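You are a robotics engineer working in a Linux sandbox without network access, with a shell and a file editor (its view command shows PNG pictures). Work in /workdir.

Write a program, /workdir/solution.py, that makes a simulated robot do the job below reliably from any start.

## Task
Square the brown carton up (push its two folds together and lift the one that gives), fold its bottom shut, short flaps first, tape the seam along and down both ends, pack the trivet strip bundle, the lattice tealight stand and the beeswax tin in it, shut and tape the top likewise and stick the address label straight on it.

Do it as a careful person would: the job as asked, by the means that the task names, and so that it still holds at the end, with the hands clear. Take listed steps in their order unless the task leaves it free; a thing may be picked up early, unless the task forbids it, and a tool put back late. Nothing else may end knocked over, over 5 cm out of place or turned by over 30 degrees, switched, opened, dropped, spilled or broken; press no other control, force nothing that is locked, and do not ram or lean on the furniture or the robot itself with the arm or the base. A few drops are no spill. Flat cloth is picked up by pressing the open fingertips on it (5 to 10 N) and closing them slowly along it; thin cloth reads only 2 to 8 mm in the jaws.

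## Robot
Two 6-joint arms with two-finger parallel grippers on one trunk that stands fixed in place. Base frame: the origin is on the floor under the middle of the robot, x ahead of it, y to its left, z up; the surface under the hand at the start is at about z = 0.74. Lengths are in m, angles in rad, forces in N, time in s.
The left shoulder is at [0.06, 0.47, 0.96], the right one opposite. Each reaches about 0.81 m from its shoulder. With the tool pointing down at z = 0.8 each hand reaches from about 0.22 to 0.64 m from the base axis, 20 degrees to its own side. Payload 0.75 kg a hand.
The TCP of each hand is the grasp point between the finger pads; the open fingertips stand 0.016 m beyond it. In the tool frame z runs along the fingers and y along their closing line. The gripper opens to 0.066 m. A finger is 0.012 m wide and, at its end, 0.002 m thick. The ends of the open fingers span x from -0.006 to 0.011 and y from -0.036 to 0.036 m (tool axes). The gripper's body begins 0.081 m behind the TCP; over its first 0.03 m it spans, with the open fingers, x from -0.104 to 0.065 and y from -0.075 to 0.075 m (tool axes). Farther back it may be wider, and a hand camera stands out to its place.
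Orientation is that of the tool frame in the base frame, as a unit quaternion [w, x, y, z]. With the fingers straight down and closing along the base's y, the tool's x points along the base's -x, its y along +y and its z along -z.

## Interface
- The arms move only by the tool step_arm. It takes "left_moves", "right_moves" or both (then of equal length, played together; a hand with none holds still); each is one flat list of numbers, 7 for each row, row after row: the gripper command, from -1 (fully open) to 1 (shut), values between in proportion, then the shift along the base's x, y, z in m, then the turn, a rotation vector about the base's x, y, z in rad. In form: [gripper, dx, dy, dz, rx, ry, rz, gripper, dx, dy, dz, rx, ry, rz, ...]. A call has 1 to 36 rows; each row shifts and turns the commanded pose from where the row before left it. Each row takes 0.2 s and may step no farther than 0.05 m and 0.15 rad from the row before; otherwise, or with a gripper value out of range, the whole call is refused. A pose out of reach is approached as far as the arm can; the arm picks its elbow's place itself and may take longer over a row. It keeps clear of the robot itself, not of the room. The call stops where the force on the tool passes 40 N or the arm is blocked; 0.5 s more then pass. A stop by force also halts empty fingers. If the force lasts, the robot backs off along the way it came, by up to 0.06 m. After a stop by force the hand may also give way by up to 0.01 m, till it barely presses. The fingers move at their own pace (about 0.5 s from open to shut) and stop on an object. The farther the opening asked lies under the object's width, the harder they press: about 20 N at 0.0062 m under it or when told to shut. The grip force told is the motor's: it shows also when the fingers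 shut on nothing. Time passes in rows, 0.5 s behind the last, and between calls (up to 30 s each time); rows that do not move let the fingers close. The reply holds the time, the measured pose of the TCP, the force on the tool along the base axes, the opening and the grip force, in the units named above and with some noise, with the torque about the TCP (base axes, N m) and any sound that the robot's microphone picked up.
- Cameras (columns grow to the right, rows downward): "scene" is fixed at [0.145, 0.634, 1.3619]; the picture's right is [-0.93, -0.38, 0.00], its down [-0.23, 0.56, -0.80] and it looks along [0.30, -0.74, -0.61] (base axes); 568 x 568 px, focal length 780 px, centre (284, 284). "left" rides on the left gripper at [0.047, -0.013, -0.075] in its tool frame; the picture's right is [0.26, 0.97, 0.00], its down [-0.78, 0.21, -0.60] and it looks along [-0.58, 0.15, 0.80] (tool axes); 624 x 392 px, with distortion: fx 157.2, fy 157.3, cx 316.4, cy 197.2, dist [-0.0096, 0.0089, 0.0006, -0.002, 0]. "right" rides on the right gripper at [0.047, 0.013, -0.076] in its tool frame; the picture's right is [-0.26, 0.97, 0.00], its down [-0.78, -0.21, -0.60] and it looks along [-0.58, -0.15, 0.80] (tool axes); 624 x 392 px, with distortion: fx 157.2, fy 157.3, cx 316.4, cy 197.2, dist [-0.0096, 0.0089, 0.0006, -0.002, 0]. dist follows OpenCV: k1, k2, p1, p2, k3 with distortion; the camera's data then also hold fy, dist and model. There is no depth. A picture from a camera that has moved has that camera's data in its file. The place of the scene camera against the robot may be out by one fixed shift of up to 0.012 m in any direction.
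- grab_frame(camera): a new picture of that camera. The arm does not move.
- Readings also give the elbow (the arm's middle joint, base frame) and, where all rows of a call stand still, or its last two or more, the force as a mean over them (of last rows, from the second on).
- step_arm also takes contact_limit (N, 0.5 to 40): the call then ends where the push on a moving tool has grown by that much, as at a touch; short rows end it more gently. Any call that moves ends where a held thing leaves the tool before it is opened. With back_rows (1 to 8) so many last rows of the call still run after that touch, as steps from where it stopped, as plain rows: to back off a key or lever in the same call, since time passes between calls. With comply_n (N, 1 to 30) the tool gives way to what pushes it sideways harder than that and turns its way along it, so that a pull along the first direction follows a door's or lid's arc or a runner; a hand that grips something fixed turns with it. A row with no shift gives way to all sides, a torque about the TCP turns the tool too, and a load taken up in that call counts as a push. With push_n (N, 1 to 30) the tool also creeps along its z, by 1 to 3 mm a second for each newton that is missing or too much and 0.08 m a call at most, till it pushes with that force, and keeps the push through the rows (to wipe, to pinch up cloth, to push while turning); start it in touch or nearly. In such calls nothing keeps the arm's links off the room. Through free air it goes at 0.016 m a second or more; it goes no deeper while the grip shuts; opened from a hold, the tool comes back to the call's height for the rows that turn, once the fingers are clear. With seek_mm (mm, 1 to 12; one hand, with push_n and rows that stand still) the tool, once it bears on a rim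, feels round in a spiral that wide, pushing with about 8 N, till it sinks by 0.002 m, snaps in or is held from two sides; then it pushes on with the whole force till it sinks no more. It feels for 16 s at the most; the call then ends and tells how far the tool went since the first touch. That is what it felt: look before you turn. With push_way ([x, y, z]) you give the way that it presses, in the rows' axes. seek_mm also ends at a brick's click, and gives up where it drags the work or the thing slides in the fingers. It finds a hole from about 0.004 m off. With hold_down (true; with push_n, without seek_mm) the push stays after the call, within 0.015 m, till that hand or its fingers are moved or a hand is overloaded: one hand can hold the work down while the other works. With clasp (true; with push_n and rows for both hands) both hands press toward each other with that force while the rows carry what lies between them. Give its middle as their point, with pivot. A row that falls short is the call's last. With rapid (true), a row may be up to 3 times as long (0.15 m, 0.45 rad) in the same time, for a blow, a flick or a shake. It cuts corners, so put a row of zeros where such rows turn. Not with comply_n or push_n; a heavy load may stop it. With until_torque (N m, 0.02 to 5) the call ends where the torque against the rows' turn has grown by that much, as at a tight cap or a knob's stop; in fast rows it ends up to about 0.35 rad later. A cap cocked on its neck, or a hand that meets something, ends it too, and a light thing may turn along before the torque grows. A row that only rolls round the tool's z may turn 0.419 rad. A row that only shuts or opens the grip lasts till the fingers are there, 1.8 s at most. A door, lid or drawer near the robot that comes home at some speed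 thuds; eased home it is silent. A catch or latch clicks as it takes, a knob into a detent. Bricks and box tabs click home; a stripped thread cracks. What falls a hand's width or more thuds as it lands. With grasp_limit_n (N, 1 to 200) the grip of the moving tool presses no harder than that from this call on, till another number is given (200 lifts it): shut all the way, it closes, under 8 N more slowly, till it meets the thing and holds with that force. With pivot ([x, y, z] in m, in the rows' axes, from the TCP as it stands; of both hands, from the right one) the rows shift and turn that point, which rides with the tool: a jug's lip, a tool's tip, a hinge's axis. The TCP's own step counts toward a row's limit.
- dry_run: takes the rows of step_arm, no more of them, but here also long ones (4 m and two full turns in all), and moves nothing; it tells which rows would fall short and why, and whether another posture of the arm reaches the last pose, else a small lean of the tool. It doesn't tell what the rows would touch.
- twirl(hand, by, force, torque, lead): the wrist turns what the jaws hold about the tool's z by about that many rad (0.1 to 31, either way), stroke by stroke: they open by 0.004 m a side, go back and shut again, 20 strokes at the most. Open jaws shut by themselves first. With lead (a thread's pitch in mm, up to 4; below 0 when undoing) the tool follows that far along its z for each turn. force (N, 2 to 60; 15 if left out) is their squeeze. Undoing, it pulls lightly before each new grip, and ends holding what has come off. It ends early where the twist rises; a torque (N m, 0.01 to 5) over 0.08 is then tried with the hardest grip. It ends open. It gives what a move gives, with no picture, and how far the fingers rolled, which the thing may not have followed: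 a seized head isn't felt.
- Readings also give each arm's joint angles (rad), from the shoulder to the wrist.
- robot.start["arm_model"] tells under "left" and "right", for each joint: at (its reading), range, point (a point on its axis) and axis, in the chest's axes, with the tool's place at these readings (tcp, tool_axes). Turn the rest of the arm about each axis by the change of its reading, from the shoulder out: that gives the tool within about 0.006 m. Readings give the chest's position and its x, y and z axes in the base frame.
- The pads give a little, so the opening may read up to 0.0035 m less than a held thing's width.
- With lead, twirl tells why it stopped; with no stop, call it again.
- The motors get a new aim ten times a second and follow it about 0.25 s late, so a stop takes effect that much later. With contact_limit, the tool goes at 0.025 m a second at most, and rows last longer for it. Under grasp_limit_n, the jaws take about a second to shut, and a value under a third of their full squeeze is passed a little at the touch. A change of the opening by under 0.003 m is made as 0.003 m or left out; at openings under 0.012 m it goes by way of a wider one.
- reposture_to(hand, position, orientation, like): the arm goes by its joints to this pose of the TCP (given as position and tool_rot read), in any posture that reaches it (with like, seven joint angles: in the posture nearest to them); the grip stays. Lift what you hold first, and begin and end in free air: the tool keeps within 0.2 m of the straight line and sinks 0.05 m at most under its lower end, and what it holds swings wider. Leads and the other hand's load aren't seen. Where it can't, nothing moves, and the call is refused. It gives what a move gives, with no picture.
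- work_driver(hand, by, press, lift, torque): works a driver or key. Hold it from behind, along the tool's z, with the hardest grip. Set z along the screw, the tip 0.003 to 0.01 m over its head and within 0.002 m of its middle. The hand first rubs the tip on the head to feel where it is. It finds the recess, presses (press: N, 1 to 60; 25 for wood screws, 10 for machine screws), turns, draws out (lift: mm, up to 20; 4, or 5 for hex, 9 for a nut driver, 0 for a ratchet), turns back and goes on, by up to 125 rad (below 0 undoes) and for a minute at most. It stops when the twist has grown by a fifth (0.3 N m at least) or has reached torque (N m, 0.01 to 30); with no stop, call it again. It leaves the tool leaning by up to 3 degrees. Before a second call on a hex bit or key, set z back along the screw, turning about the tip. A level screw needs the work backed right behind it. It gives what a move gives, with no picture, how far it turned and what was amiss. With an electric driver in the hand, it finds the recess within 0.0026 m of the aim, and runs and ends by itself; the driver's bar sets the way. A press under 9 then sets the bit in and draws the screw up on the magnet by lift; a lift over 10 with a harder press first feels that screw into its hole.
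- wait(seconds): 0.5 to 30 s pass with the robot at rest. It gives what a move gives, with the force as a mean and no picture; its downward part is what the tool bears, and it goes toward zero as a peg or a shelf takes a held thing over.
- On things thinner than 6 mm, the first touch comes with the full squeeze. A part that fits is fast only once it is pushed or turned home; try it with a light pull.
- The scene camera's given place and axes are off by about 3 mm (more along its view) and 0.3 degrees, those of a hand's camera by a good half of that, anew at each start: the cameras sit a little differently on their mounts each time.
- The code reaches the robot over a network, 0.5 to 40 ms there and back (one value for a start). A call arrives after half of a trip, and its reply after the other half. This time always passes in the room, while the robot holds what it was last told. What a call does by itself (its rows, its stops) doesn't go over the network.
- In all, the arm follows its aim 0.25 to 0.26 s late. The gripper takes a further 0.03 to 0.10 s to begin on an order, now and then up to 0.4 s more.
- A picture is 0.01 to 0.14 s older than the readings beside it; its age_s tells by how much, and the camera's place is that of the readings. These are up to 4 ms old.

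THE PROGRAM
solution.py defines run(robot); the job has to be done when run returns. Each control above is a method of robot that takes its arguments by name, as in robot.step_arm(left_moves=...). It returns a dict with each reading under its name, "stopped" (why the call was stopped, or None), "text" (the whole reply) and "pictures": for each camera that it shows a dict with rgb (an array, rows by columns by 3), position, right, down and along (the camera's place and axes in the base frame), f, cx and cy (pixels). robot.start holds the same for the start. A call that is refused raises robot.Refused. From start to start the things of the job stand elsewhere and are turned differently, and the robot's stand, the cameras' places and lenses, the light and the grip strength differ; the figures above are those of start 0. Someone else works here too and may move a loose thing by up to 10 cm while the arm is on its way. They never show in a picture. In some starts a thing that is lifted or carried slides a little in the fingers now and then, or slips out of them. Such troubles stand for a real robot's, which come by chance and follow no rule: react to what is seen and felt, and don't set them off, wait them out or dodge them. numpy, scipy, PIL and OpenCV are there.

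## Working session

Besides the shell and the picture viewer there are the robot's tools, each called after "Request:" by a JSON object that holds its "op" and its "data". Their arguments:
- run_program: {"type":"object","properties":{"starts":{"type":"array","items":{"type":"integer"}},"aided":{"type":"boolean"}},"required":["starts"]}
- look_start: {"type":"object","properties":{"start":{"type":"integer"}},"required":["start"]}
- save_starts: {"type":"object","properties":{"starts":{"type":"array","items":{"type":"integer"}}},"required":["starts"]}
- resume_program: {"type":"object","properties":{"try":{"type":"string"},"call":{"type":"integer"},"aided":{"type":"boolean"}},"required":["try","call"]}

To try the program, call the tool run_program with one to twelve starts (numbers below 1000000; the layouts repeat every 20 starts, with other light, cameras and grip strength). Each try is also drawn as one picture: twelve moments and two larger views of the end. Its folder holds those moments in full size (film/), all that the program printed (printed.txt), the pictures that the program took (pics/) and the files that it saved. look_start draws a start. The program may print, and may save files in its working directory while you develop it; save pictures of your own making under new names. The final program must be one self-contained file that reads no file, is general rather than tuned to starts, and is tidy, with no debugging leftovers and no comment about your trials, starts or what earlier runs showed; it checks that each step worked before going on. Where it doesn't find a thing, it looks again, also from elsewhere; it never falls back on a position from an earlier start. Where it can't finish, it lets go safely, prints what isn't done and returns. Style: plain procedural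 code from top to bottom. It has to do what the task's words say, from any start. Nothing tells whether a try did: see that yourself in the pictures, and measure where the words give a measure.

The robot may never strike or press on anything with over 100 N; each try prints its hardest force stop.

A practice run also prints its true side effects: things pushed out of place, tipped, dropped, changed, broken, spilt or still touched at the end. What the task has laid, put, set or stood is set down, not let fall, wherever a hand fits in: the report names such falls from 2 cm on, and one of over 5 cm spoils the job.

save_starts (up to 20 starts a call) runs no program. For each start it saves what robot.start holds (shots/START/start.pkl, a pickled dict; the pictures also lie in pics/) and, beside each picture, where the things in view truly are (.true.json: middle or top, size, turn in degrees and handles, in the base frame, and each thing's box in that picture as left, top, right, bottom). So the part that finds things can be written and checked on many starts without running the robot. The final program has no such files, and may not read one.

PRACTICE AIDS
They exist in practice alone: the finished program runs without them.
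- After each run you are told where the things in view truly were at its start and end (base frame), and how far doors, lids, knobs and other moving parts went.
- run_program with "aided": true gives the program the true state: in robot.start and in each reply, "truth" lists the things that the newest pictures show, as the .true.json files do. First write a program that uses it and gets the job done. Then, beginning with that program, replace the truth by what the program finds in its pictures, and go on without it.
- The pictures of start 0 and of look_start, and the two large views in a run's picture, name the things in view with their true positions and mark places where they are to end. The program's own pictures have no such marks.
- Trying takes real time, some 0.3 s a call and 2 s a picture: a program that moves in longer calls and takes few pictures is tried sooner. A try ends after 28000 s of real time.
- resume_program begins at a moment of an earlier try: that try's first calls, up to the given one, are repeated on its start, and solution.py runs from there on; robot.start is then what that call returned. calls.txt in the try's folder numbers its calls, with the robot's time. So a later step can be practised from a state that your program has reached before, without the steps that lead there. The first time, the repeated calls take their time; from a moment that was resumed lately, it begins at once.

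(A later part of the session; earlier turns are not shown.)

Request:
{"op": "run_program", "data": {"starts": [96,97,98,99,100,101]}}

```text
start 96: the program ran to its end; ended at 1613 s after 810 calls; force stops 0; side effects: none; picture: runs/143_start96/film.png
truly, at the start (base frame, m): brown carton middle [0.437, -0.248, 0.742], turned -90.0 degrees; trivet strip bundle middle [0.352, -0.036, 0.749], turned 100.0 degrees; brown carton inside top [0.392, -0.248, 0.813], turned -90.0 degrees; lattice tealight stand middle [0.453, -0.083, 0.76], turned -161.0 degrees; beeswax tin middle [0.267, -0.069, 0.75], turned 131.0 degrees; address label middle [0.5, 0.076, 0.815], turned -108.0 degrees; brown carton back bottom flap middle [0.35, -0.388, 0.751], turned to 0.0 degrees (shut 90.0, open 0.0); brown carton right bottom flap middle [0.354, -0.423, 0.744], turned to -0.0 degrees (shut 90.0, open 0.0); brown carton back wall middle [0.437, -0.388, 0.751], turned to 178.0 degrees (shut 90.0, open 0.0); brown carton back top flap middle [0.523, -0.388, 0.751], turned to 0.0 degrees (shut 90.0, open 0.0); brown carton front bottom flap middle [0.35, -0.248, 0.742], turned to 0.0 degrees (shut 90.0, open 0.0); brown carton left bottom flap middle [0.354, -0.213, 0.748], turned to 0.0 degrees (shut 90.0, open 0.0); red tape gun middle [0.387, -0.615, 0.769], turned 6.0 degrees; brown carton left wall middle [0.437, -0.213, 0.748], turned to 2.0 degrees (shut 90.0, open 0.0); brown carton front top flap middle [0.523, -0.248, 0.742], turned to 0.0 degrees (shut 90.0, open 0.0); brown carton left top flap middle [0.519, -0.213, 0.748], turned to 0.0 degrees (shut 90.0, open 0.0)
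truly, at the end (base frame, m): brown carton middle [0.397, -0.17, 0.792], turned -88.0 degrees; address label middle [0.35, -0.171, 0.845], turned -178.0 degrees; brown carton right top flap middle [0.326, -0.244, 0.839], turned to 90.0 degrees (shut 90.0, open 0.0); red tape gun middle [0.389, -0.616, 0.769], turned 5.0 degrees; brown carton right wall middle [0.328, -0.28, 0.792], turned to 89.3 degrees (shut 90.0, open 0.0); brown carton front top flap middle [0.361, -0.171, 0.843], turned to 90.3 degrees (shut 90.0, open 0.0); brown carton back top flap middle [0.289, -0.174, 0.843], turned to 90.3 degrees (shut 90.0, open 0.0); leaflet middle [0.702, -0.293, 0.873], turned -87.0 degrees; brown carton back wall middle [0.253, -0.175, 0.792], turned to 90.7 degrees (shut 90.0, open 0.0); brown carton left top flap middle [0.323, -0.102, 0.839], turned to 90.0 degrees (shut 90.0, open 0.0)
truly, parts that move: brown carton back bottom flap turns from 90 (shut) to 0 (open) degrees: 0 at the start, -0.3 to 90.4 on the way, 90 at the end; brown carton right bottom flap turns from 90 (shut) to 0 (open) degrees: -0 at the start, -0 to 140.2 on the way, 89.7 at the end; brown carton back wall turns from 90 (shut) to 0 (open) degrees: 178 at the start, 45 to 178 on the way, 90.7 at the end; brown carton back top flap turns from 90 (shut) to 0 (open) degrees: 0 at the start, -89.7 to 90.4 on the way, 90.3 at the end; brown carton front bottom flap turns from 90 (shut) to 0 (open) degrees: 0 at the start, -1.5 to 90.3 on the way, 90 at the end; brown carton left bottom flap turns from 90 (shut) to 0 (open) degrees: 0 at the start, 0 to 139.6 on the way, 89.7 at the end; brown carton left wall turns from 90 (shut) to 0 (open) degrees: 2 at the start, 2 to 135 on the way,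 89.3 at the end; brown carton front top flap turns from 90 (shut) to 0 (open) degrees: 0 at the start, -100.2 to 90.4 on the way, 90.3 at the end

start 97: the program ran to its end; ended at 1550 s after 770 calls; force stops 0; side effects: none; picture: runs/143_start97/film.png
truly, at the start (base frame, m): brown carton middle [0.425, -0.236, 0.742], turned -100.0 degrees; trivet strip bundle middle [0.381, -0.039, 0.749], turned 165.0 degrees; brown carton inside top [0.381, -0.228, 0.813], turned -100.0 degrees; lattice tealight stand middle [0.28, 0.053, 0.76], turned 52.0 degrees; beeswax tin middle [0.517, -0.075, 0.75], turned -5.0 degrees; address label middle [0.529, 0.077, 0.815], turned -65.0 degrees; label feeder middle [0.552, 0.088, 0.777], turned -65.0 degrees; brown carton back wall middle [0.4, -0.373, 0.751], turned to 178.0 degrees (shut 90.0, open 0.0); brown carton back top flap middle [0.485, -0.389, 0.751], turned to 0.0 degrees (shut 90.0, open 0.0); brown carton back bottom flap middle [0.315, -0.358, 0.751], turned to 0.0 degrees (shut 90.0, open 0.0); red tape gun middle [0.381, -0.575, 0.769], turned 7.0 degrees; brown carton left bottom flap middle [0.35, -0.186, 0.748], turned to 0.0 degrees (shut 90.0, open 0.0); brown carton front top flap middle [0.51, -0.251, 0.742], turned to 0.0 degrees (shut 90.0, open 0.0); brown carton left wall middle [0.431, -0.201, 0.748], turned to 2.0 degrees (shut 90.0, open 0.0); brown carton front bottom flap middle [0.34, -0.22, 0.742], turned to 0.0 degrees (shut 90.0, open 0.0); brown carton left top flap middle [0.512, -0.216, 0.748], turned to 0.0 degrees (shut 90.0, open 0.0)
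truly, at the end (base frame, m): brown carton middle [0.387, -0.176, 0.792], turned -89.0 degrees; address label middle [0.341, -0.175, 0.845], turned -179.0 degrees; red tape gun middle [0.385, -0.578, 0.769], turned 6.0 degrees; brown carton right top flap middle [0.317, -0.249, 0.839], turned to 90.0 degrees (shut 90.0, open 0.0); brown carton right wall middle [0.318, -0.285, 0.792], turned to 89.4 degrees (shut 90.0, open 0.0); brown carton front top flap middle [0.351, -0.177, 0.843], turned to 90.3 degrees (shut 90.0, open 0.0); brown carton back top flap middle [0.279, -0.18, 0.843], turned to 90.3 degrees (shut 90.0, open 0.0); brown carton left top flap middle [0.313, -0.107, 0.839], turned to 90.0 degrees (shut 90.0, open 0.0); leaflet middle [0.706, -0.312, 0.873], turned -94.0 degrees; brown carton back wall middle [0.243, -0.181, 0.792], turned to 90.6 degrees (shut 90.0, open 0.0); brown carton left wall middle [0.312, -0.071, 0.792], turned to 89.4 degrees (shut 90.0, open 0.0)
truly, parts that move: brown carton back wall turns from 90 (shut) to 0 (open) degrees: 178 at the start, 45 to 178 on the way, 90.6 at the end; brown carton back top flap turns from 90 (shut) to 0 (open) degrees: 0 at the start, -91.2 to 90.3 on the way, 90.3 at the end; brown carton back bottom flap turns from 90 (shut) to 0 (open) degrees: 0 at the start, 0 to 90.4 on the way, 90 at the end; brown carton left bottom flap turns from 90 (shut) to 0 (open) degrees: 0 at the start, 0 to 139.6 on the way, 89.7 at the end; brown carton front top flap turns from 90 (shut) to 0 (open) degrees: 0 at the start, -101.2 to 90.3 on the way, 90.3 at the end; brown carton left wall turns from 90 (shut) to 0 (open) degrees: 2 at the start, 2 to 135 on the way, 89.4 at the end; brown carton front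 bottom flap turns from 90 (shut) to 0 (open) degrees: 0 at the start, 0 to 90.3 on the way, 90 at the end; brown carton left top flap turns from 90 (shut) to 0 (open) degrees: 0 at the start, 0 to 140.1 on the way, 90 at the end

start 98: the program ran to its end; ended at 1552 s after 773 calls; force stops 0; side effects: none; picture: runs/143_start98/film.png
truly, at the start (base frame, m): trivet strip bundle middle [0.372, 0.122, 0.749], turned -79.0 degrees; brown carton inside top [0.363, -0.17, 0.813], turned -112.0 degrees; lattice tealight stand middle [0.555, 0.007, 0.76], turned -168.0 degrees; beeswax tin middle [0.438, -0.01, 0.75], turned 153.0 degrees; address label middle [0.606, 0.142, 0.815], turned -63.0 degrees; brown carton left wall middle [0.417, -0.154, 0.748], turned to 2.0 degrees (shut 90.0, open 0.0); brown carton back wall middle [0.353, -0.317, 0.751], turned to 178.0 degrees (shut 90.0, open 0.0); brown carton front bottom flap middle [0.324, -0.155, 0.742], turned to 0.0 degrees (shut 90.0, open 0.0); brown carton left bottom flap middle [0.341, -0.124, 0.748], turned to 0.0 degrees (shut 90.0, open 0.0); brown carton back bottom flap middle [0.273, -0.285, 0.751], turned to 0.0 degrees (shut 90.0, open 0.0); brown carton front top flap middle [0.485, -0.218, 0.742], turned to 0.0 degrees (shut 90.0, open 0.0); brown carton left top flap middle [0.494, -0.184, 0.748], turned to 0.0 degrees (shut 90.0, open 0.0); brown carton right wall middle [0.34, -0.35, 0.744], turned to 2.0 degrees (shut 90.0, open 0.0); brown carton back top flap middle [0.433, -0.349, 0.751], turned to 0.0 degrees (shut 90.0, open 0.0); brown carton right bottom flap middle [0.264, -0.319, 0.744], turned to -0.0 degrees (shut 90.0, open 0.0); brown carton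 right top flap middle [0.417, -0.38, 0.744], turned to -0.0 degrees (shut 90.0, open 0.0)
truly, at the end (base frame, m): brown carton middle [0.399, -0.171, 0.792], turned -89.0 degrees; address label middle [0.351, -0.172, 0.845], turned -180.0 degrees; brown carton right top flap middle [0.328, -0.244, 0.839], turned to 90.0 degrees (shut 90.0, open 0.0); brown carton right wall middle [0.329, -0.28, 0.792], turned to 89.3 degrees (shut 90.0, open 0.0); red tape gun middle [0.541, -0.576, 0.769], turned 13.0 degrees; brown carton front top flap middle [0.363, -0.172, 0.843], turned to 90.3 degrees (shut 90.0, open 0.0); brown carton back top flap middle [0.291, -0.175, 0.843], turned to 90.3 degrees (shut 90.0, open 0.0); brown carton left top flap middle [0.326, -0.102, 0.839], turned to 90.0 degrees (shut 90.0, open 0.0); brown carton back wall middle [0.255, -0.175, 0.792], turned to 90.7 degrees (shut 90.0, open 0.0)
truly, parts that move: brown carton left wall turns from 90 (shut) to 0 (open) degrees: 2 at the start, 2 to 135 on the way, 89.3 at the end; brown carton back wall turns from 90 (shut) to 0 (open) degrees: 178 at the start, 45 to 178 on the way, 90.7 at the end; brown carton front bottom flap turns from 90 (shut) to 0 (open) degrees: 0 at the start, -1.5 to 90.4 on the way, 90 at the end; brown carton left bottom flap turns from 90 (shut) to 0 (open) degrees: 0 at the start, 0 to 140 on the way, 89.7 at the end; brown carton back bottom flap turns from 90 (shut) to 0 (open) degrees: 0 at the start, -1.5 to 90.4 on the way, 90 at the end; brown carton front top flap turns from 90 (shut) to 0 (open) degrees: 0 at the start, -101.5 to 90.4 on the way, 90.3 at the end; brown carton left top flap turns from 90 (shut) to 0 (open) degrees: 0 at the start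, 0 to 140.1 on the way, 90 at the end; brown carton right wall turns from 90 (shut) to 0 (open) degrees: 2 at the start, 2 to 135 on the way, 89.3 at the end

start 99: the program ran to its end; ended at 1578 s after 789 calls; force stops 1, the hardest at 40 N; side effects: none; picture: runs/143_start99/film.png
truly, at the start (base frame, m): brown carton middle [0.397, -0.23, 0.742], turned -79.0 degrees; trivet strip bundle middle [0.425, 0.086, 0.749], turned 82.0 degrees; brown carton inside top [0.354, -0.239, 0.813], turned -79.0 degrees; lattice tealight stand middle [0.6, -0.041, 0.76], turned 46.0 degrees; beeswax tin middle [0.251, 0.027, 0.75], turned -19.0 degrees; address label middle [0.554, 0.083, 0.815], turned -80.0 degrees; brown carton left wall middle [0.391, -0.196, 0.748], turned to 2.0 degrees (shut 90.0, open 0.0); brown carton left bottom flap middle [0.31, -0.212, 0.748], turned to 0.0 degrees (shut 90.0, open 0.0); brown carton front bottom flap middle [0.313, -0.247, 0.742], turned to 0.0 degrees (shut 90.0, open 0.0); brown carton left top flap middle [0.471, -0.18, 0.748], turned to 0.0 degrees (shut 90.0, open 0.0); brown carton front top flap middle [0.482, -0.214, 0.742], turned to 0.0 degrees (shut 90.0, open 0.0); brown carton back wall middle [0.425, -0.368, 0.751], turned to 178.0 degrees (shut 90.0, open 0.0); label feeder middle [0.579, 0.088, 0.777], turned -80.0 degrees; brown carton back bottom flap middle [0.34, -0.384, 0.751], turned to 0.0 degrees (shut 90.0, open 0.0); brown carton back top flap middle [0.509, -0.351, 0.751], turned to 0.0 degrees (shut 90.0, open 0.0); brown carton right wall middle [0.431, -0.402, 0.744], turned to 2.0 degrees (shut 90.0, open 0.0)
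truly, at the end (base frame, m): brown carton middle [0.395, -0.172, 0.792], turned -88.0 degrees; address label middle [0.35, -0.173, 0.845], turned -179.0 degrees; red tape gun middle [0.442, -0.592, 0.769], turned 10.0 degrees; brown carton right top flap middle [0.325, -0.246, 0.839], turned to 90.0 degrees (shut 90.0, open 0.0); brown carton right wall middle [0.326, -0.282, 0.792], turned to 89.3 degrees (shut 90.0, open 0.0); brown carton front top flap middle [0.359, -0.173, 0.843], turned to 90.3 degrees (shut 90.0, open 0.0); brown carton back top flap middle [0.287, -0.177, 0.843], turned to 90.3 degrees (shut 90.0, open 0.0); leaflet middle [0.719, -0.311, 0.873], turned -89.0 degrees; brown carton back wall middle [0.251, -0.178, 0.792], turned to 90.7 degrees (shut 90.0, open 0.0)
truly, parts that move: brown carton left wall turns from 90 (shut) to 0 (open) degrees: 2 at the start, 2 to 135 on the way, 89.3 at the end; brown carton left bottom flap turns from 90 (shut) to 0 (open) degrees: 0 at the start, 0 to 139.5 on the way, 89.7 at the end; brown carton front bottom flap turns from 90 (shut) to 0 (open) degrees: 0 at the start, -0.5 to 90.4 on the way, 90 at the end; brown carton left top flap turns from 90 (shut) to 0 (open) degrees: 0 at the start, 0 to 139.7 on the way, 90 at the end; brown carton front top flap turns from 90 (shut) to 0 (open) degrees: 0 at the start, -99 to 90.4 on the way, 90.3 at the end; brown carton back wall turns from 90 (shut) to 0 (open) degrees: 178 at the start, 45 to 178 on the way, 90.7 at the end; brown carton back bottom flap turns from 90 (shut) to 0 (open) degrees: 0 at the start, 0 to 90.4 on the way, 90 at the end; brown carton back top flap turns from 90 (shut) to 0 (open) degrees: 0 at the start, -90.7 to 90.4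 on the way, 90.3 at the end
Trying again, as a move was cut short (stopped in row 1 (left hand): the force on the tool passed its limit at 40 N (the readings are from after the stop); the commanded pose is now the measured one).

start 100: the program ran to its end; ended at 1621 s after 798 calls; force stops 0; side effects: none; picture: runs/143_start100/film.png
truly, at the start (base frame, m): trivet strip bundle middle [0.407, 0.17, 0.749], turned 53.0 degrees; brown carton inside top [0.388, -0.158, 0.813], turned -102.0 degrees; lattice tealight stand middle [0.354, 0.035, 0.76], turned -85.0 degrees; beeswax tin middle [0.269, 0.103, 0.75], turned -73.0 degrees; address label middle [0.556, 0.117, 0.815], turned -61.0 degrees; brown carton left bottom flap middle [0.359, -0.116, 0.748], turned to 0.0 degrees (shut 90.0, open 0.0); brown carton front bottom flap middle [0.348, -0.149, 0.742], turned to 0.0 degrees (shut 90.0, open 0.0); brown carton left wall middle [0.439, -0.133, 0.748], turned to 2.0 degrees (shut 90.0, open 0.0); brown carton back bottom flap middle [0.319, -0.286, 0.751], turned to 0.0 degrees (shut 90.0, open 0.0); brown carton back wall middle [0.404, -0.304, 0.751], turned to 178.0 degrees (shut 90.0, open 0.0); brown carton left top flap middle [0.52, -0.149, 0.748], turned to 0.0 degrees (shut 90.0, open 0.0); brown carton front top flap middle [0.517, -0.185, 0.742], turned to 0.0 degrees (shut 90.0, open 0.0); brown carton back top flap middle [0.488, -0.321, 0.751], turned to 0.0 degrees (shut 90.0, open 0.0); leaflet middle [0.658, -0.192, 0.873], turned -97.0 degrees; label feeder middle [0.579, 0.129, 0.777], turned -61.0 degrees
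truly, at the end (base frame, m): brown carton middle [0.395, -0.17, 0.792], turned -88.0 degrees; address label middle [0.348, -0.174, 0.845], turned -179.0 degrees; red tape gun middle [0.454, -0.543, 0.769], turned 7.0 degrees; brown carton right top flap middle [0.325, -0.244, 0.839], turned to 90.0 degrees (shut 90.0, open 0.0); brown carton right wall middle [0.326, -0.28, 0.792], turned to 89.3 degrees (shut 90.0, open 0.0); brown carton front top flap middle [0.359, -0.171, 0.843], turned to 90.3 degrees (shut 90.0, open 0.0); brown carton back top flap middle [0.287, -0.175, 0.843], turned to 90.3 degrees (shut 90.0, open 0.0); brown carton back wall middle [0.251, -0.176, 0.792], turned to 90.7 degrees (shut 90.0, open 0.0); leaflet middle [0.658, -0.192, 0.873], turned -97.0 degrees
truly, parts that move: brown carton left bottom flap turns from 90 (shut) to 0 (open) degrees: 0 at the start, 0 to 140.2 on the way, 89.7 at the end; brown carton front bottom flap turns from 90 (shut) to 0 (open) degrees: 0 at the start, -1.2 to 90.4 on the way, 90 at the end; brown carton left wall turns from 90 (shut) to 0 (open) degrees: 2 at the start, 2 to 135 on the way, 89.3 at the end; brown carton back bottom flap turns from 90 (shut) to 0 (open) degrees: 0 at the start, -0.2 to 90.3 on the way, 90 at the end; brown carton back wall turns from 90 (shut) to 0 (open) degrees: 178 at the start, 45 to 178 on the way, 90.7 at the end; brown carton left top flap turns from 90 (shut) to 0 (open) degrees: 0 at the start, 0 to 140.1 on the way, 90 at the end; brown carton front top flap turns from 90 (shut) to 0 (open) degrees: 0 at the start, -99.3 to 90.4 on the way, 90.3 at the end; brown carton back top flap turns from 90 (shut) to 0 (open) degrees: 0 at the start, -90.6 to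 90.4 on the way, 90.3 at the end

start 101: the program ran to its end; ended at 1390 s after 677 calls; force stops 0; side effects: none; picture: runs/143_start101/film.png
truly, at the start (base frame, m): brown carton middle [0.283, -0.157, 0.742], turned -102.0 degrees; trivet strip bundle middle [0.407, 0.162, 0.749], turned 38.0 degrees; brown carton inside top [0.24, -0.148, 0.813], turned -102.0 degrees; lattice tealight stand middle [0.403, 0.044, 0.76], turned 45.0 degrees; beeswax tin middle [0.232, 0.049, 0.75], turned -67.0 degrees; address label middle [0.539, 0.097, 0.815], turned -96.0 degrees; label feeder middle [0.565, 0.095, 0.777], turned -96.0 degrees; brown carton left wall middle [0.291, -0.123, 0.748], turned to 2.0 degrees (shut 90.0, open 0.0); brown carton left top flap middle [0.371, -0.141, 0.748], turned to 0.0 degrees (shut 90.0, open 0.0); brown carton left bottom flap middle [0.21, -0.105, 0.748], turned to 0.0 degrees (shut 90.0, open 0.0); brown carton front top flap middle [0.367, -0.176, 0.742], turned to 0.0 degrees (shut 90.0, open 0.0); brown carton front bottom flap middle [0.199, -0.139, 0.742], turned to 0.0 degrees (shut 90.0, open 0.0); brown carton back wall middle [0.253, -0.294, 0.751], turned to 178.0 degrees (shut 90.0, open 0.0); brown carton back top flap middle [0.337, -0.313, 0.751], turned to 0.0 degrees (shut 90.0, open 0.0); leaflet middle [0.57, -0.262, 0.873], turned -91.0 degrees; brown carton back bottom flap middle [0.169, -0.275, 0.751], turned to 0.0 degrees (shut 90.0, open 0.0)
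truly, at the end (base frame, m): brown carton middle [0.398, -0.173, 0.792], turned -90.0 degrees; address label middle [0.35, -0.175, 0.845], turned 179.0 degrees; red tape gun middle [0.406, -0.577, 0.769], turned 2.0 degrees; brown carton right top flap middle [0.325, -0.245, 0.839], turned to 90.0 degrees (shut 90.0, open 0.0); brown carton right wall middle [0.326, -0.281, 0.792], turned to 89.4 degrees (shut 90.0, open 0.0); leaflet middle [0.573, -0.262, 0.873], turned -91.0 degrees; brown carton front top flap middle [0.362, -0.173, 0.843], turned to 90.3 degrees (shut 90.0, open 0.0); brown carton back top flap middle [0.29, -0.174, 0.843], turned to 90.3 degrees (shut 90.0, open 0.0); brown carton back wall middle [0.254, -0.174, 0.792], turned to 90.6 degrees (shut 90.0, open 0.0); brown carton left top flap middle [0.326, -0.103, 0.839], turned to 90.0 degrees (shut 90.0, open 0.0)
truly, parts that move: brown carton left wall turns from 90 (shut) to 0 (open) degrees: 2 at the start, 2 to 135 on the way, 89.4 at the end; brown carton left top flap turns from 90 (shut) to 0 (open) degrees: 0 at the start, 0 to 140 on the way, 90 at the end; brown carton left bottom flap turns from 90 (shut) to 0 (open) degrees: 0 at the start, 0 to 139.9 on the way, 89.7 at the end; brown carton front top flap turns from 90 (shut) to 0 (open) degrees: 0 at the start, -99.7 to 90.4 on the way, 90.3 at the end; brown carton front bottom flap turns from 90 (shut) to 0 (open) degrees: 0 at the start, -1.1 to 90.4 on the way, 90 at the end; brown carton back wall turns from 90 (shut) to 0 (open) degrees: 178 at the start, 45 to 178 on the way, 90.6 at the end; brown carton back top flap turns from 90 (shut) to 0 (open) degrees: 0 at the start, -90.6 to 90.4 on the way, 90.3 at the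 end; brown carton back bottom flap turns from 90 (shut) to 0 (open) degrees: 0 at the start, -0.1 to 90.4 on the way, 90 at the end
```

```bash
cd /workdir; cat > dev/ends2.py <<'E'
"""per start: goods in the carton, taped top from two sides, label"""
import sys,glob,cv2,numpy as np
run=int(sys.argv[1]); rows=[]
for s in sys.argv[2:]:
    d=f'/workdir/runs/{run:03d}_start{s}'; F=sorted(glob.glob(d+'/film/*.png'))
    P=sorted(glob.glob(d+'/pics/*_[lr]*.png'),key=lambda p:int(p.split('/')[-1].split('_')[0]))
    def fit(im,w): 
        g=im.max((0,2))>0; im=im[:,g]; return cv2.resize(im,(w,300),interpolation=cv2.INTER_AREA)
    r=np.hstack([fit(cv2.imread(F[8]),200),fit(cv2.imread(F[-1]),200),fit(cv2.imread(P[-1])[:260,190:450],300)]); cv2.putText(r,s,(5,20),0,0.7,(0,255,255),2); rows.append(r)
if len(rows)%2: rows.append(rows[0]*0)
cv2.imwrite('/tmp/m.png',np.vstack([np.hstack(rows[i:i+2]) for i in range(0,len(rows),2)]))
E
python3 dev/ends2.py 143 96 97 98 99 100 101 && echo ok; grep reposture runs/143_start99/calls.txt | awk '{printf "%s ",$1}'
```

```text
ok
105 109 162 164 183 185 383 385 424 426 749 785 789 
```

View /tmp/m.png

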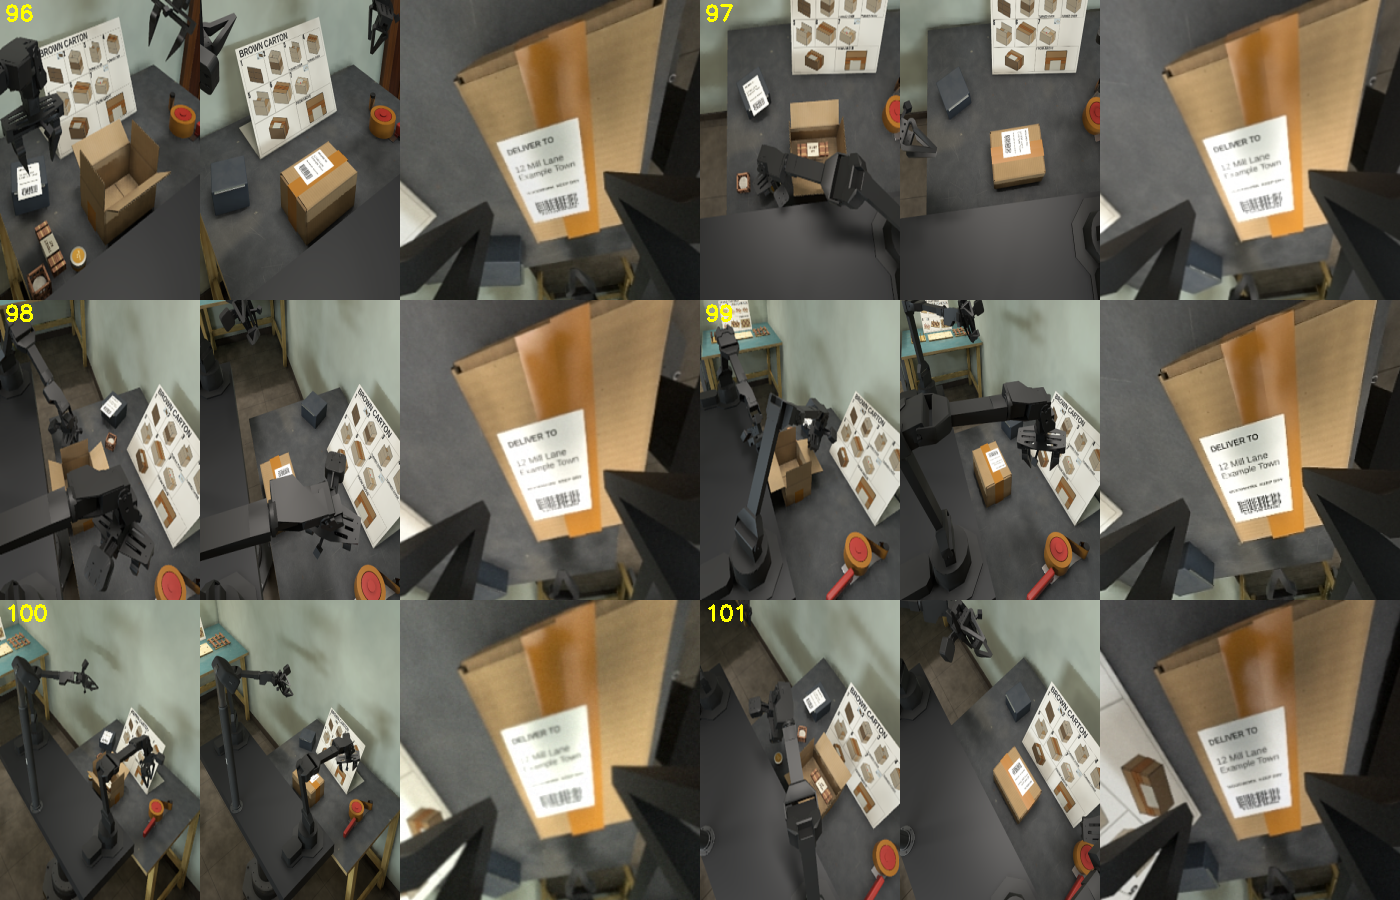

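Request:
{"op": "run_program", "data": {"starts": [102,103,104,105,106,107]}}

```text
start 102: the program ran to its end; ended at 1477 s after 718 calls; force stops 0; side effects: none; picture: runs/144_start102/film.png
truly, at the start (base frame, m): brown carton middle [0.371, -0.112, 0.742], turned -94.0 degrees; trivet strip bundle middle [0.488, 0.189, 0.749], turned 120.0 degrees; brown carton inside top [0.326, -0.11, 0.813], turned -94.0 degrees; lattice tealight stand middle [0.52, 0.034, 0.76], turned -112.0 degrees; beeswax tin middle [0.327, 0.083, 0.75], turned 36.0 degrees; address label middle [0.62, 0.187, 0.815], turned -103.0 degrees; brown carton back top flap middle [0.448, -0.257, 0.751], turned to 0.0 degrees (shut 90.0, open 0.0); brown carton back wall middle [0.362, -0.252, 0.751], turned to 178.0 degrees (shut 90.0, open 0.0); brown carton right top flap middle [0.442, -0.292, 0.744], turned to -0.0 degrees (shut 90.0, open 0.0); brown carton right wall middle [0.36, -0.287, 0.744], turned to 2.0 degrees (shut 90.0, open 0.0); brown carton front top flap middle [0.457, -0.118, 0.742], turned to 0.0 degrees (shut 90.0, open 0.0); brown carton left top flap middle [0.455, -0.083, 0.748], turned to 0.0 degrees (shut 90.0, open 0.0); brown carton back bottom flap middle [0.276, -0.247, 0.751], turned to 0.0 degrees (shut 90.0, open 0.0); brown carton left wall middle [0.373, -0.077, 0.748], turned to 2.0 degrees (shut 90.0, open 0.0); brown carton right bottom flap middle [0.278, -0.282, 0.744], turned to -0.0 degrees (shut 90.0, open 0.0); brown carton front bottom flap middle [0.285, -0.107, 0.742], turned to 0.0 degrees (shut 90.0, open 0.0)
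truly, at the end (base frame, m): brown carton middle [0.396, -0.173, 0.792], turned -89.0 degrees; address label middle [0.35, -0.172, 0.845], turned -179.0 degrees; red tape gun middle [0.454, -0.529, 0.769], turned 24.0 degrees; brown carton right top flap middle [0.325, -0.245, 0.839], turned to 90.0 degrees (shut 90.0, open 0.0); brown carton right wall middle [0.326, -0.281, 0.792], turned to 89.5 degrees (shut 90.0, open 0.0); brown carton front top flap middle [0.36, -0.173, 0.843], turned to 90.3 degrees (shut 90.0, open 0.0); brown carton back top flap middle [0.288, -0.175, 0.843], turned to 90.3 degrees (shut 90.0, open 0.0); brown carton back wall middle [0.252, -0.175, 0.792], turned to 90.5 degrees (shut 90.0, open 0.0)
truly, parts that move: brown carton back top flap turns from 90 (shut) to 0 (open) degrees: 0 at the start, -90.9 to 90.4 on the way, 90.3 at the end; brown carton back wall turns from 90 (shut) to 0 (open) degrees: 178 at the start, 45 to 178 on the way, 90.5 at the end; brown carton right top flap turns from 90 (shut) to 0 (open) degrees: -0 at the start, -0 to 135.9 on the way, 90 at the end; brown carton right wall turns from 90 (shut) to 0 (open) degrees: 2 at the start, 2 to 135 on the way, 89.5 at the end; brown carton front top flap turns from 90 (shut) to 0 (open) degrees: 0 at the start, -101.5 to 90.4 on the way, 90.3 at the end; brown carton left top flap turns from 90 (shut) to 0 (open) degrees: 0 at the start, 0 to 139.8 on the way, 90 at the end; brown carton back bottom flap turns from 90 (shut) to 0 (open) degrees: 0 at the start, 0 to 90.3 on the way, 90 at the end; brown carton left wall turns from 90 (shut) to 0 (open) degrees: 2 at the start, 2 to 135 on the way, 89.5 at the end

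start 103: the program ran to its end; ended at 1484 s after 725 calls; force stops 0; side effects: none; picture: runs/144_start103/film.png
truly, at the start (base frame, m): brown carton middle [0.406, -0.147, 0.742], turned -97.0 degrees; trivet strip bundle middle [0.382, 0.078, 0.749], turned 86.0 degrees; brown carton inside top [0.362, -0.141, 0.813], turned -97.0 degrees; lattice tealight stand middle [0.506, 0.057, 0.76], turned -37.0 degrees; beeswax tin middle [0.25, 0.019, 0.75], turned 80.0 degrees; address label middle [0.592, 0.118, 0.815], turned -91.0 degrees; brown carton left bottom flap middle [0.329, -0.102, 0.748], turned to 0.0 degrees (shut 90.0, open 0.0); brown carton front bottom flap middle [0.321, -0.136, 0.742], turned to 0.0 degrees (shut 90.0, open 0.0); brown carton left wall middle [0.411, -0.112, 0.748], turned to 2.0 degrees (shut 90.0, open 0.0); brown carton back bottom flap middle [0.303, -0.275, 0.751], turned to 0.0 degrees (shut 90.0, open 0.0); brown carton right bottom flap middle [0.303, -0.31, 0.744], turned to -0.0 degrees (shut 90.0, open 0.0); brown carton back wall middle [0.389, -0.286, 0.751], turned to 178.0 degrees (shut 90.0, open 0.0); label feeder middle [0.618, 0.118, 0.777], turned -91.0 degrees; brown carton left top flap middle [0.492, -0.122, 0.748], turned to 0.0 degrees (shut 90.0, open 0.0); brown carton front top flap middle [0.492, -0.157, 0.742], turned to 0.0 degrees (shut 90.0, open 0.0); brown carton back top flap middle [0.475, -0.296, 0.751], turned to 0.0 degrees (shut 90.0, open 0.0)
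truly, at the end (base frame, m): brown carton middle [0.391, -0.169, 0.792], turned -88.0 degrees; address label middle [0.344, -0.171, 0.845], turned -178.0 degrees; brown carton right top flap middle [0.322, -0.243, 0.839], turned to 90.0 degrees (shut 90.0, open 0.0); red tape gun middle [0.522, -0.558, 0.769], turned 2.0 degrees; brown carton right wall middle [0.323, -0.279, 0.792], turned to 89.7 degrees (shut 90.0, open 0.0); brown carton front top flap middle [0.355, -0.171, 0.843], turned to 90.3 degrees (shut 90.0, open 0.0); brown carton back top flap middle [0.283, -0.174, 0.843], turned to 90.3 degrees (shut 90.0, open 0.0); brown carton back wall middle [0.248, -0.175, 0.792], turned to 90.3 degrees (shut 90.0, open 0.0); brown carton left top flap middle [0.317, -0.101, 0.839], turned to 90.0 degrees (shut 90.0, open 0.0)
truly, parts that move: brown carton left bottom flap turns from 90 (shut) to 0 (open) degrees: 0 at the start, 0 to 140.1 on the way, 89.7 at the end; brown carton front bottom flap turns from 90 (shut) to 0 (open) degrees: 0 at the start, -1.1 to 90.4 on the way, 90 at the end; brown carton left wall turns from 90 (shut) to 0 (open) degrees: 2 at the start, 2 to 135 on the way, 89.7 at the end; brown carton back bottom flap turns from 90 (shut) to 0 (open) degrees: 0 at the start, -0.7 to 90.4 on the way, 90 at the end; brown carton right bottom flap turns from 90 (shut) to 0 (open) degrees: -0 at the start, -0 to 140 on the way, 89.7 at the end; brown carton back wall turns from 90 (shut) to 0 (open) degrees: 178 at the start, 45 to 178 on the way, 90.3 at the end; brown carton left top flap turns from 90 (shut) to 0 (open) degrees: 0 at the start, 0 to 140.4 on the way, 90 at the end; brown carton front top flap turns from 90 (shut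) to 0 (open) degrees: 0 at the start, -102.8 to 90.4 on the way, 90.3 at the end

start 104: the program ran to its end; ended at 1830 s after 892 calls; force stops 0; side effects: none; picture: runs/144_start104/film.png
truly, at the start (base frame, m): trivet strip bundle middle [0.422, -0.046, 0.749], turned -63.0 degrees; brown carton inside top [0.36, -0.303, 0.813], turned -113.0 degrees; lattice tealight stand middle [0.557, -0.211, 0.76], turned -149.0 degrees; beeswax tin middle [0.335, 0.112, 0.75], turned 38.0 degrees; address label middle [0.606, 0.041, 0.815], turned -67.0 degrees; brown carton back wall middle [0.347, -0.449, 0.751], turned to 178.0 degrees (shut 90.0, open 0.0); brown carton back top flap middle [0.426, -0.483, 0.751], turned to 0.0 degrees (shut 90.0, open 0.0); brown carton right wall middle [0.333, -0.482, 0.744], turned to 2.0 degrees (shut 90.0, open 0.0); brown carton back bottom flap middle [0.267, -0.416, 0.751], turned to 0.0 degrees (shut 90.0, open 0.0); brown carton right top flap middle [0.409, -0.514, 0.744], turned to -0.0 degrees (shut 90.0, open 0.0); brown carton right bottom flap middle [0.257, -0.45, 0.744], turned to -0.0 degrees (shut 90.0, open 0.0); brown carton front top flap middle [0.481, -0.354, 0.742], turned to 0.0 degrees (shut 90.0, open 0.0); brown carton left wall middle [0.415, -0.288, 0.748], turned to 2.0 degrees (shut 90.0, open 0.0); brown carton left top flap middle [0.491, -0.32, 0.748], turned to 0.0 degrees (shut 90.0, open 0.0); brown carton front bottom flap middle [0.322, -0.287, 0.742], turned to 0.0 degrees (shut 90.0, open 0.0); brown carton left bottom flap middle [0.339, -0.256, 0.748], turned to 0.0 degrees (shut 90.0, open 0.0)
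truly, at the end (base frame, m): brown carton middle [0.39, -0.172, 0.792], turned -90.0 degrees; address label middle [0.343, -0.173, 0.845], turned -180.0 degrees; brown carton right top flap middle [0.318, -0.244, 0.839], turned to 90.0 degrees (shut 90.0, open 0.0); brown carton right wall middle [0.318, -0.279, 0.792], turned to 89.4 degrees (shut 90.0, open 0.0); red tape gun middle [0.428, -0.683, 0.769], turned 14.0 degrees; brown carton front top flap middle [0.354, -0.172, 0.843], turned to 90.3 degrees (shut 90.0, open 0.0); brown carton back top flap middle [0.282, -0.173, 0.843], turned to 90.3 degrees (shut 90.0, open 0.0); brown carton back wall middle [0.246, -0.174, 0.792], turned to 90.6 degrees (shut 90.0, open 0.0); leaflet middle [0.743, -0.283, 0.873], turned -96.0 degrees
truly, parts that move: brown carton back wall turns from 90 (shut) to 0 (open) degrees: 178 at the start, 45 to 178 on the way, 90.6 at the end; brown carton back top flap turns from 90 (shut) to 0 (open) degrees: 0 at the start, -88.7 to 90.7 on the way, 90.3 at the end; brown carton right wall turns from 90 (shut) to 0 (open) degrees: 2 at the start, 2 to 135 on the way, 89.4 at the end; brown carton back bottom flap turns from 90 (shut) to 0 (open) degrees: 0 at the start, -1.5 to 90.4 on the way, 90 at the end; brown carton right top flap turns from 90 (shut) to 0 (open) degrees: -0 at the start, -0 to 135.9 on the way, 90 at the end; brown carton right bottom flap turns from 90 (shut) to 0 (open) degrees: -0 at the start, -0 to 140.4 on the way, 89.7 at the end; brown carton front top flap turns from 90 (shut) to 0 (open) degrees: 0 at the start, -102.9 to 90.8 on the way, 90.3 at the end; brown carton left wall turns from 90 (shut) to 0 (open) degrees: 2 at the start, 2 to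 135 on the way, 89.4 at the end
Trying again, as a move was cut short (stopped in row 4 (right hand): the held thing left the tool; the commanded pose is now the measured one).

start 105: the program ran to its end; ended at 2136 s after 1035 calls; force stops 0; side effects: none; picture: runs/144_start105/film.png
truly, at the start (base frame, m): brown carton middle [0.272, -0.1, 0.742], turned -79.0 degrees; trivet strip bundle middle [0.411, 0.157, 0.749], turned 84.0 degrees; brown carton inside top [0.228, -0.108, 0.813], turned -79.0 degrees; lattice tealight stand middle [0.438, 0.007, 0.76], turned 8.0 degrees; beeswax tin middle [0.339, 0.095, 0.75], turned -4.0 degrees; address label middle [0.526, 0.139, 0.815], turned -73.0 degrees; brown carton back top flap middle [0.382, -0.221, 0.751], turned to 0.0 degrees (shut 90.0, open 0.0); brown carton front top flap middle [0.357, -0.084, 0.742], turned to 0.0 degrees (shut 90.0, open 0.0); brown carton left top flap middle [0.346, -0.05, 0.748], turned to 0.0 degrees (shut 90.0, open 0.0); brown carton back wall middle [0.297, -0.237, 0.751], turned to 178.0 degrees (shut 90.0, open 0.0); brown carton left wall middle [0.265, -0.065, 0.748], turned to 2.0 degrees (shut 90.0, open 0.0); brown carton back bottom flap middle [0.212, -0.253, 0.751], turned to 0.0 degrees (shut 90.0, open 0.0); brown carton front bottom flap middle [0.187, -0.115, 0.742], turned to 0.0 degrees (shut 90.0, open 0.0); brown carton left bottom flap middle [0.184, -0.08, 0.748], turned to 0.0 degrees (shut 90.0, open 0.0); leaflet middle [0.713, -0.184, 0.873], turned -91.0 degrees; label feeder middle [0.551, 0.147, 0.777], turned -73.0 degrees
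truly, at the end (base frame, m): brown carton middle [0.385, -0.173, 0.792], turned -88.0 degrees; address label middle [0.342, -0.173, 0.845], turned -178.0 degrees; red tape gun middle [0.423, -0.542, 0.769], turned 27.0 degrees; brown carton right top flap middle [0.315, -0.247, 0.839], turned to 90.0 degrees (shut 90.0, open 0.0); brown carton right wall middle [0.317, -0.283, 0.792], turned to 89.6 degrees (shut 90.0, open 0.0); brown carton front top flap middle [0.349, -0.174, 0.843], turned to 90.3 degrees (shut 90.0, open 0.0); brown carton back top flap middle [0.277, -0.177, 0.843], turned to 90.3 degrees (shut 90.0, open 0.0); brown carton back wall middle [0.241, -0.179, 0.792], turned to 90.4 degrees (shut 90.0, open 0.0); brown carton left top flap middle [0.311, -0.105, 0.839], turned to 90.0 degrees (shut 90.0, open 0.0)
truly, parts that move: brown carton back top flap turns from 90 (shut) to 0 (open) degrees: 0 at the start, -88.8 to 90.4 on the way, 90.3 at the end; brown carton front top flap turns from 90 (shut) to 0 (open) degrees: 0 at the start, -101.4 to 90.4 on the way, 90.3 at the end; brown carton left top flap turns from 90 (shut) to 0 (open) degrees: 0 at the start, 0 to 139.8 on the way, 90 at the end; brown carton back wall turns from 90 (shut) to 0 (open) degrees: 178 at the start, 45 to 178 on the way, 90.4 at the end; brown carton left wall turns from 90 (shut) to 0 (open) degrees: 2 at the start, 2 to 135 on the way, 89.6 at the end; brown carton back bottom flap turns from 90 (shut) to 0 (open) degrees: 0 at the start, 0 to 90.4 on the way, 90 at the end; brown carton front bottom flap turns from 90 (shut) to 0 (open) degrees: 0 at the start, -0.2 to 90.4 on the way, 90 at the end; brown carton left bottom flap turns from 90 (shut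) to 0 (open) degrees: 0 at the start, 0 to 139.7 on the way, 89.7 at the end
Trying again, as a move was cut short (stopped in row 4 (right hand): the held thing left the tool; the commanded pose is now the measured one).
Trying again, as a move was cut short (stopped in row 5 (right hand): the held thing left the tool; the commanded pose is now the measured one).
Trying again, as the tape gun is not in the hand as it should be.
Trying again, as a move was cut short (stopped in row 3 (right hand): the held thing left the tool; the commanded pose is now the measured one).

start 106: the program ran to its end; ended at 1566 s after 806 calls; force stops 0; side effects: none; picture: runs/144_start106/film.png
truly, at the start (base frame, m): brown carton middle [0.382, -0.193, 0.742], turned -68.0 degrees; trivet strip bundle middle [0.341, 0.129, 0.749], turned 110.0 degrees; brown carton inside top [0.34, -0.209, 0.813], turned -68.0 degrees; lattice tealight stand middle [0.515, -0.025, 0.76], turned 95.0 degrees; beeswax tin middle [0.338, 0.01, 0.75], turned 103.0 degrees; address label middle [0.494, 0.19, 0.815], turned -90.0 degrees; brown carton back wall middle [0.433, -0.323, 0.751], turned to 178.0 degrees (shut 90.0, open 0.0); brown carton left wall middle [0.369, -0.16, 0.748], turned to 2.0 degrees (shut 90.0, open 0.0); brown carton back bottom flap middle [0.353, -0.354, 0.751], turned to 0.0 degrees (shut 90.0, open 0.0); brown carton back top flap middle [0.513, -0.291, 0.751], turned to 0.0 degrees (shut 90.0, open 0.0); brown carton front bottom flap middle [0.301, -0.224, 0.742], turned to 0.0 degrees (shut 90.0, open 0.0); brown carton front top flap middle [0.462, -0.161, 0.742], turned to 0.0 degrees (shut 90.0, open 0.0); brown carton left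 bottom flap middle [0.292, -0.19, 0.748], turned to 0.0 degrees (shut 90.0, open 0.0); brown carton left top flap middle [0.446, -0.13, 0.748], turned to 0.0 degrees (shut 90.0, open 0.0); red tape gun middle [0.476, -0.491, 0.769], turned 13.0 degrees; label feeder middle [0.52, 0.19, 0.777], turned -90.0 degrees
truly, at the end (base frame, m): brown carton middle [0.38, -0.173, 0.792], turned -89.0 degrees; address label middle [0.336, -0.174, 0.845], turned -179.0 degrees; red tape gun middle [0.473, -0.491, 0.769], turned 15.0 degrees; brown carton right top flap middle [0.31, -0.246, 0.839], turned to 90.0 degrees (shut 90.0, open 0.0); brown carton right wall middle [0.311, -0.282, 0.792], turned to 89.4 degrees (shut 90.0, open 0.0); brown carton front top flap middle [0.345, -0.174, 0.843], turned to 90.3 degrees (shut 90.0, open 0.0); brown carton back top flap middle [0.272, -0.177, 0.843], turned to 90.3 degrees (shut 90.0, open 0.0); brown carton back wall middle [0.237, -0.177, 0.792], turned to 90.6 degrees (shut 90.0, open 0.0); brown carton left top flap middle [0.307, -0.104, 0.839], turned to 90.0 degrees (shut 90.0, open 0.0)
truly, parts that move: brown carton back wall turns from 90 (shut) to 0 (open) degrees: 178 at the start, 45 to 178 on the way, 90.6 at the end; brown carton left wall turns from 90 (shut) to 0 (open) degrees: 2 at the start, 2 to 135 on the way, 89.4 at the end; brown carton back bottom flap turns from 90 (shut) to 0 (open) degrees: 0 at the start, 0 to 90.3 on the way, 90 at the end; brown carton back top flap turns from 90 (shut) to 0 (open) degrees: 0 at the start, -92.1 to 90.4 on the way, 90.3 at the end; brown carton front bottom flap turns from 90 (shut) to 0 (open) degrees: 0 at the start, -1.5 to 90.4 on the way, 90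 at the end; brown carton front top flap turns from 90 (shut) to 0 (open) degrees: 0 at the start, -102 to 90.4 on the way, 90.3 at the end; brown carton left bottom flap turns from 90 (shut) to 0 (open) degrees: 0 at the start, 0 to 139.9 on the way, 89.7 at the end; brown carton left top flap turns from 90 (shut) to 0 (open) degrees: 0 at the start, 0 to 140.2 on the way, 90 at the end

start 107: the program ran to its end; ended at 1576 s after 784 calls; force stops 0; side effects: none; picture: runs/144_start107/film.png
truly, at the start (base frame, m): brown carton middle [0.418, -0.23, 0.742], turned -76.0 degrees; trivet strip bundle middle [0.403, -0.016, 0.749], turned -155.0 degrees; brown carton inside top [0.374, -0.241, 0.813], turned -76.0 degrees; lattice tealight stand middle [0.612, -0.034, 0.76], turned -63.0 degrees; beeswax tin middle [0.298, 0.088, 0.75], turned -9.0 degrees; address label middle [0.449, 0.116, 0.815], turned -91.0 degrees; label feeder middle [0.475, 0.115, 0.777], turned -91.0 degrees; brown carton back wall middle [0.451, -0.366, 0.751], turned to 178.0 degrees (shut 90.0, open 0.0); brown carton back bottom flap middle [0.367, -0.387, 0.751], turned to 0.0 degrees (shut 90.0, open 0.0); brown carton right wall middle [0.459, -0.401, 0.744], turned to 2.0 degrees (shut 90.0, open 0.0); brown carton right bottom flap middle [0.379, -0.42, 0.744], turned to -0.0 degrees (shut 90.0, open 0.0); brown carton left wall middle [0.409, -0.196, 0.748], turned to 2.0 degrees (shut 90.0, open 0.0); brown carton back top flap middle [0.535, -0.346, 0.751], turned to 0.0 degrees (shut 90.0, open 0.0); brown carton front bottom flap middle [0.334, -0.251, 0.742], turned to 0.0 degrees (shut 90.0, open 0.0); brown carton left bottom flap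 middle [0.329, -0.216, 0.748], turned to 0.0 degrees (shut 90.0, open 0.0); brown carton left top flap middle [0.49, -0.177, 0.748], turned to 0.0 degrees (shut 90.0, open 0.0)
truly, at the end (base frame, m): brown carton middle [0.399, -0.172, 0.792], turned -88.0 degrees; address label middle [0.351, -0.172, 0.845], turned -179.0 degrees; brown carton right top flap middle [0.329, -0.246, 0.839], turned to 90.0 degrees (shut 90.0, open 0.0); brown carton right wall middle [0.33, -0.282, 0.792], turned to 89.5 degrees (shut 90.0, open 0.0); red tape gun middle [0.468, -0.636, 0.769], turned 6.0 degrees; brown carton front top flap middle [0.363, -0.174, 0.843], turned to 90.3 degrees (shut 90.0, open 0.0); brown carton back top flap middle [0.291, -0.177, 0.843], turned to 90.3 degrees (shut 90.0, open 0.0); brown carton back wall middle [0.256, -0.178, 0.792], turned to 90.5 degrees (shut 90.0, open 0.0); brown carton left top flap middle [0.325, -0.104, 0.839], turned to 90.0 degrees (shut 90.0, open 0.0)
truly, parts that move: brown carton back wall turns from 90 (shut) to 0 (open) degrees: 178 at the start, 45 to 178 on the way, 90.5 at the end; brown carton back bottom flap turns from 90 (shut) to 0 (open) degrees: 0 at the start, 0 to 90.4 on the way, 90 at the end; brown carton right wall turns from 90 (shut) to 0 (open) degrees: 2 at the start, 2 to 135 on the way, 89.5 at the end; brown carton right bottom flap turns from 90 (shut) to 0 (open) degrees: -0 at the start, -0.1 to 140.4 on the way, 89.7 at the end; brown carton left wall turns from 90 (shut) to 0 (open) degrees: 2 at the start, 2 to 135 on the way, 89.5 at the end; brown carton back top flap turns from 90 (shut) to 0 (open) degrees: 0 at the start, -91.9 to 90.4 on the way, 90.3 at the end; brown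 carton front bottom flap turns from 90 (shut) to 0 (open) degrees: 0 at the start, -1.3 to 90.4 on the way, 90 at the end; brown carton left bottom flap turns from 90 (shut) to 0 (open) degrees: 0 at the start, 0 to 139.8 on the way, 89.7 at the end
```

```bash
cd /workdir; python3 dev/ends2.py 144 102 103 104 105 106 107 && echo ok; for s in 104 105; do grep reposture runs/144_start$s/calls.txt | awk '{printf "%s ",$1}'; echo; done
```

```text
ok
127 129 148 150 344 346 384 386 685 689 855 888 892 
97 99 119 121 214 218 282 286 403 407 603 605 645 647 997 1031 1035 
```

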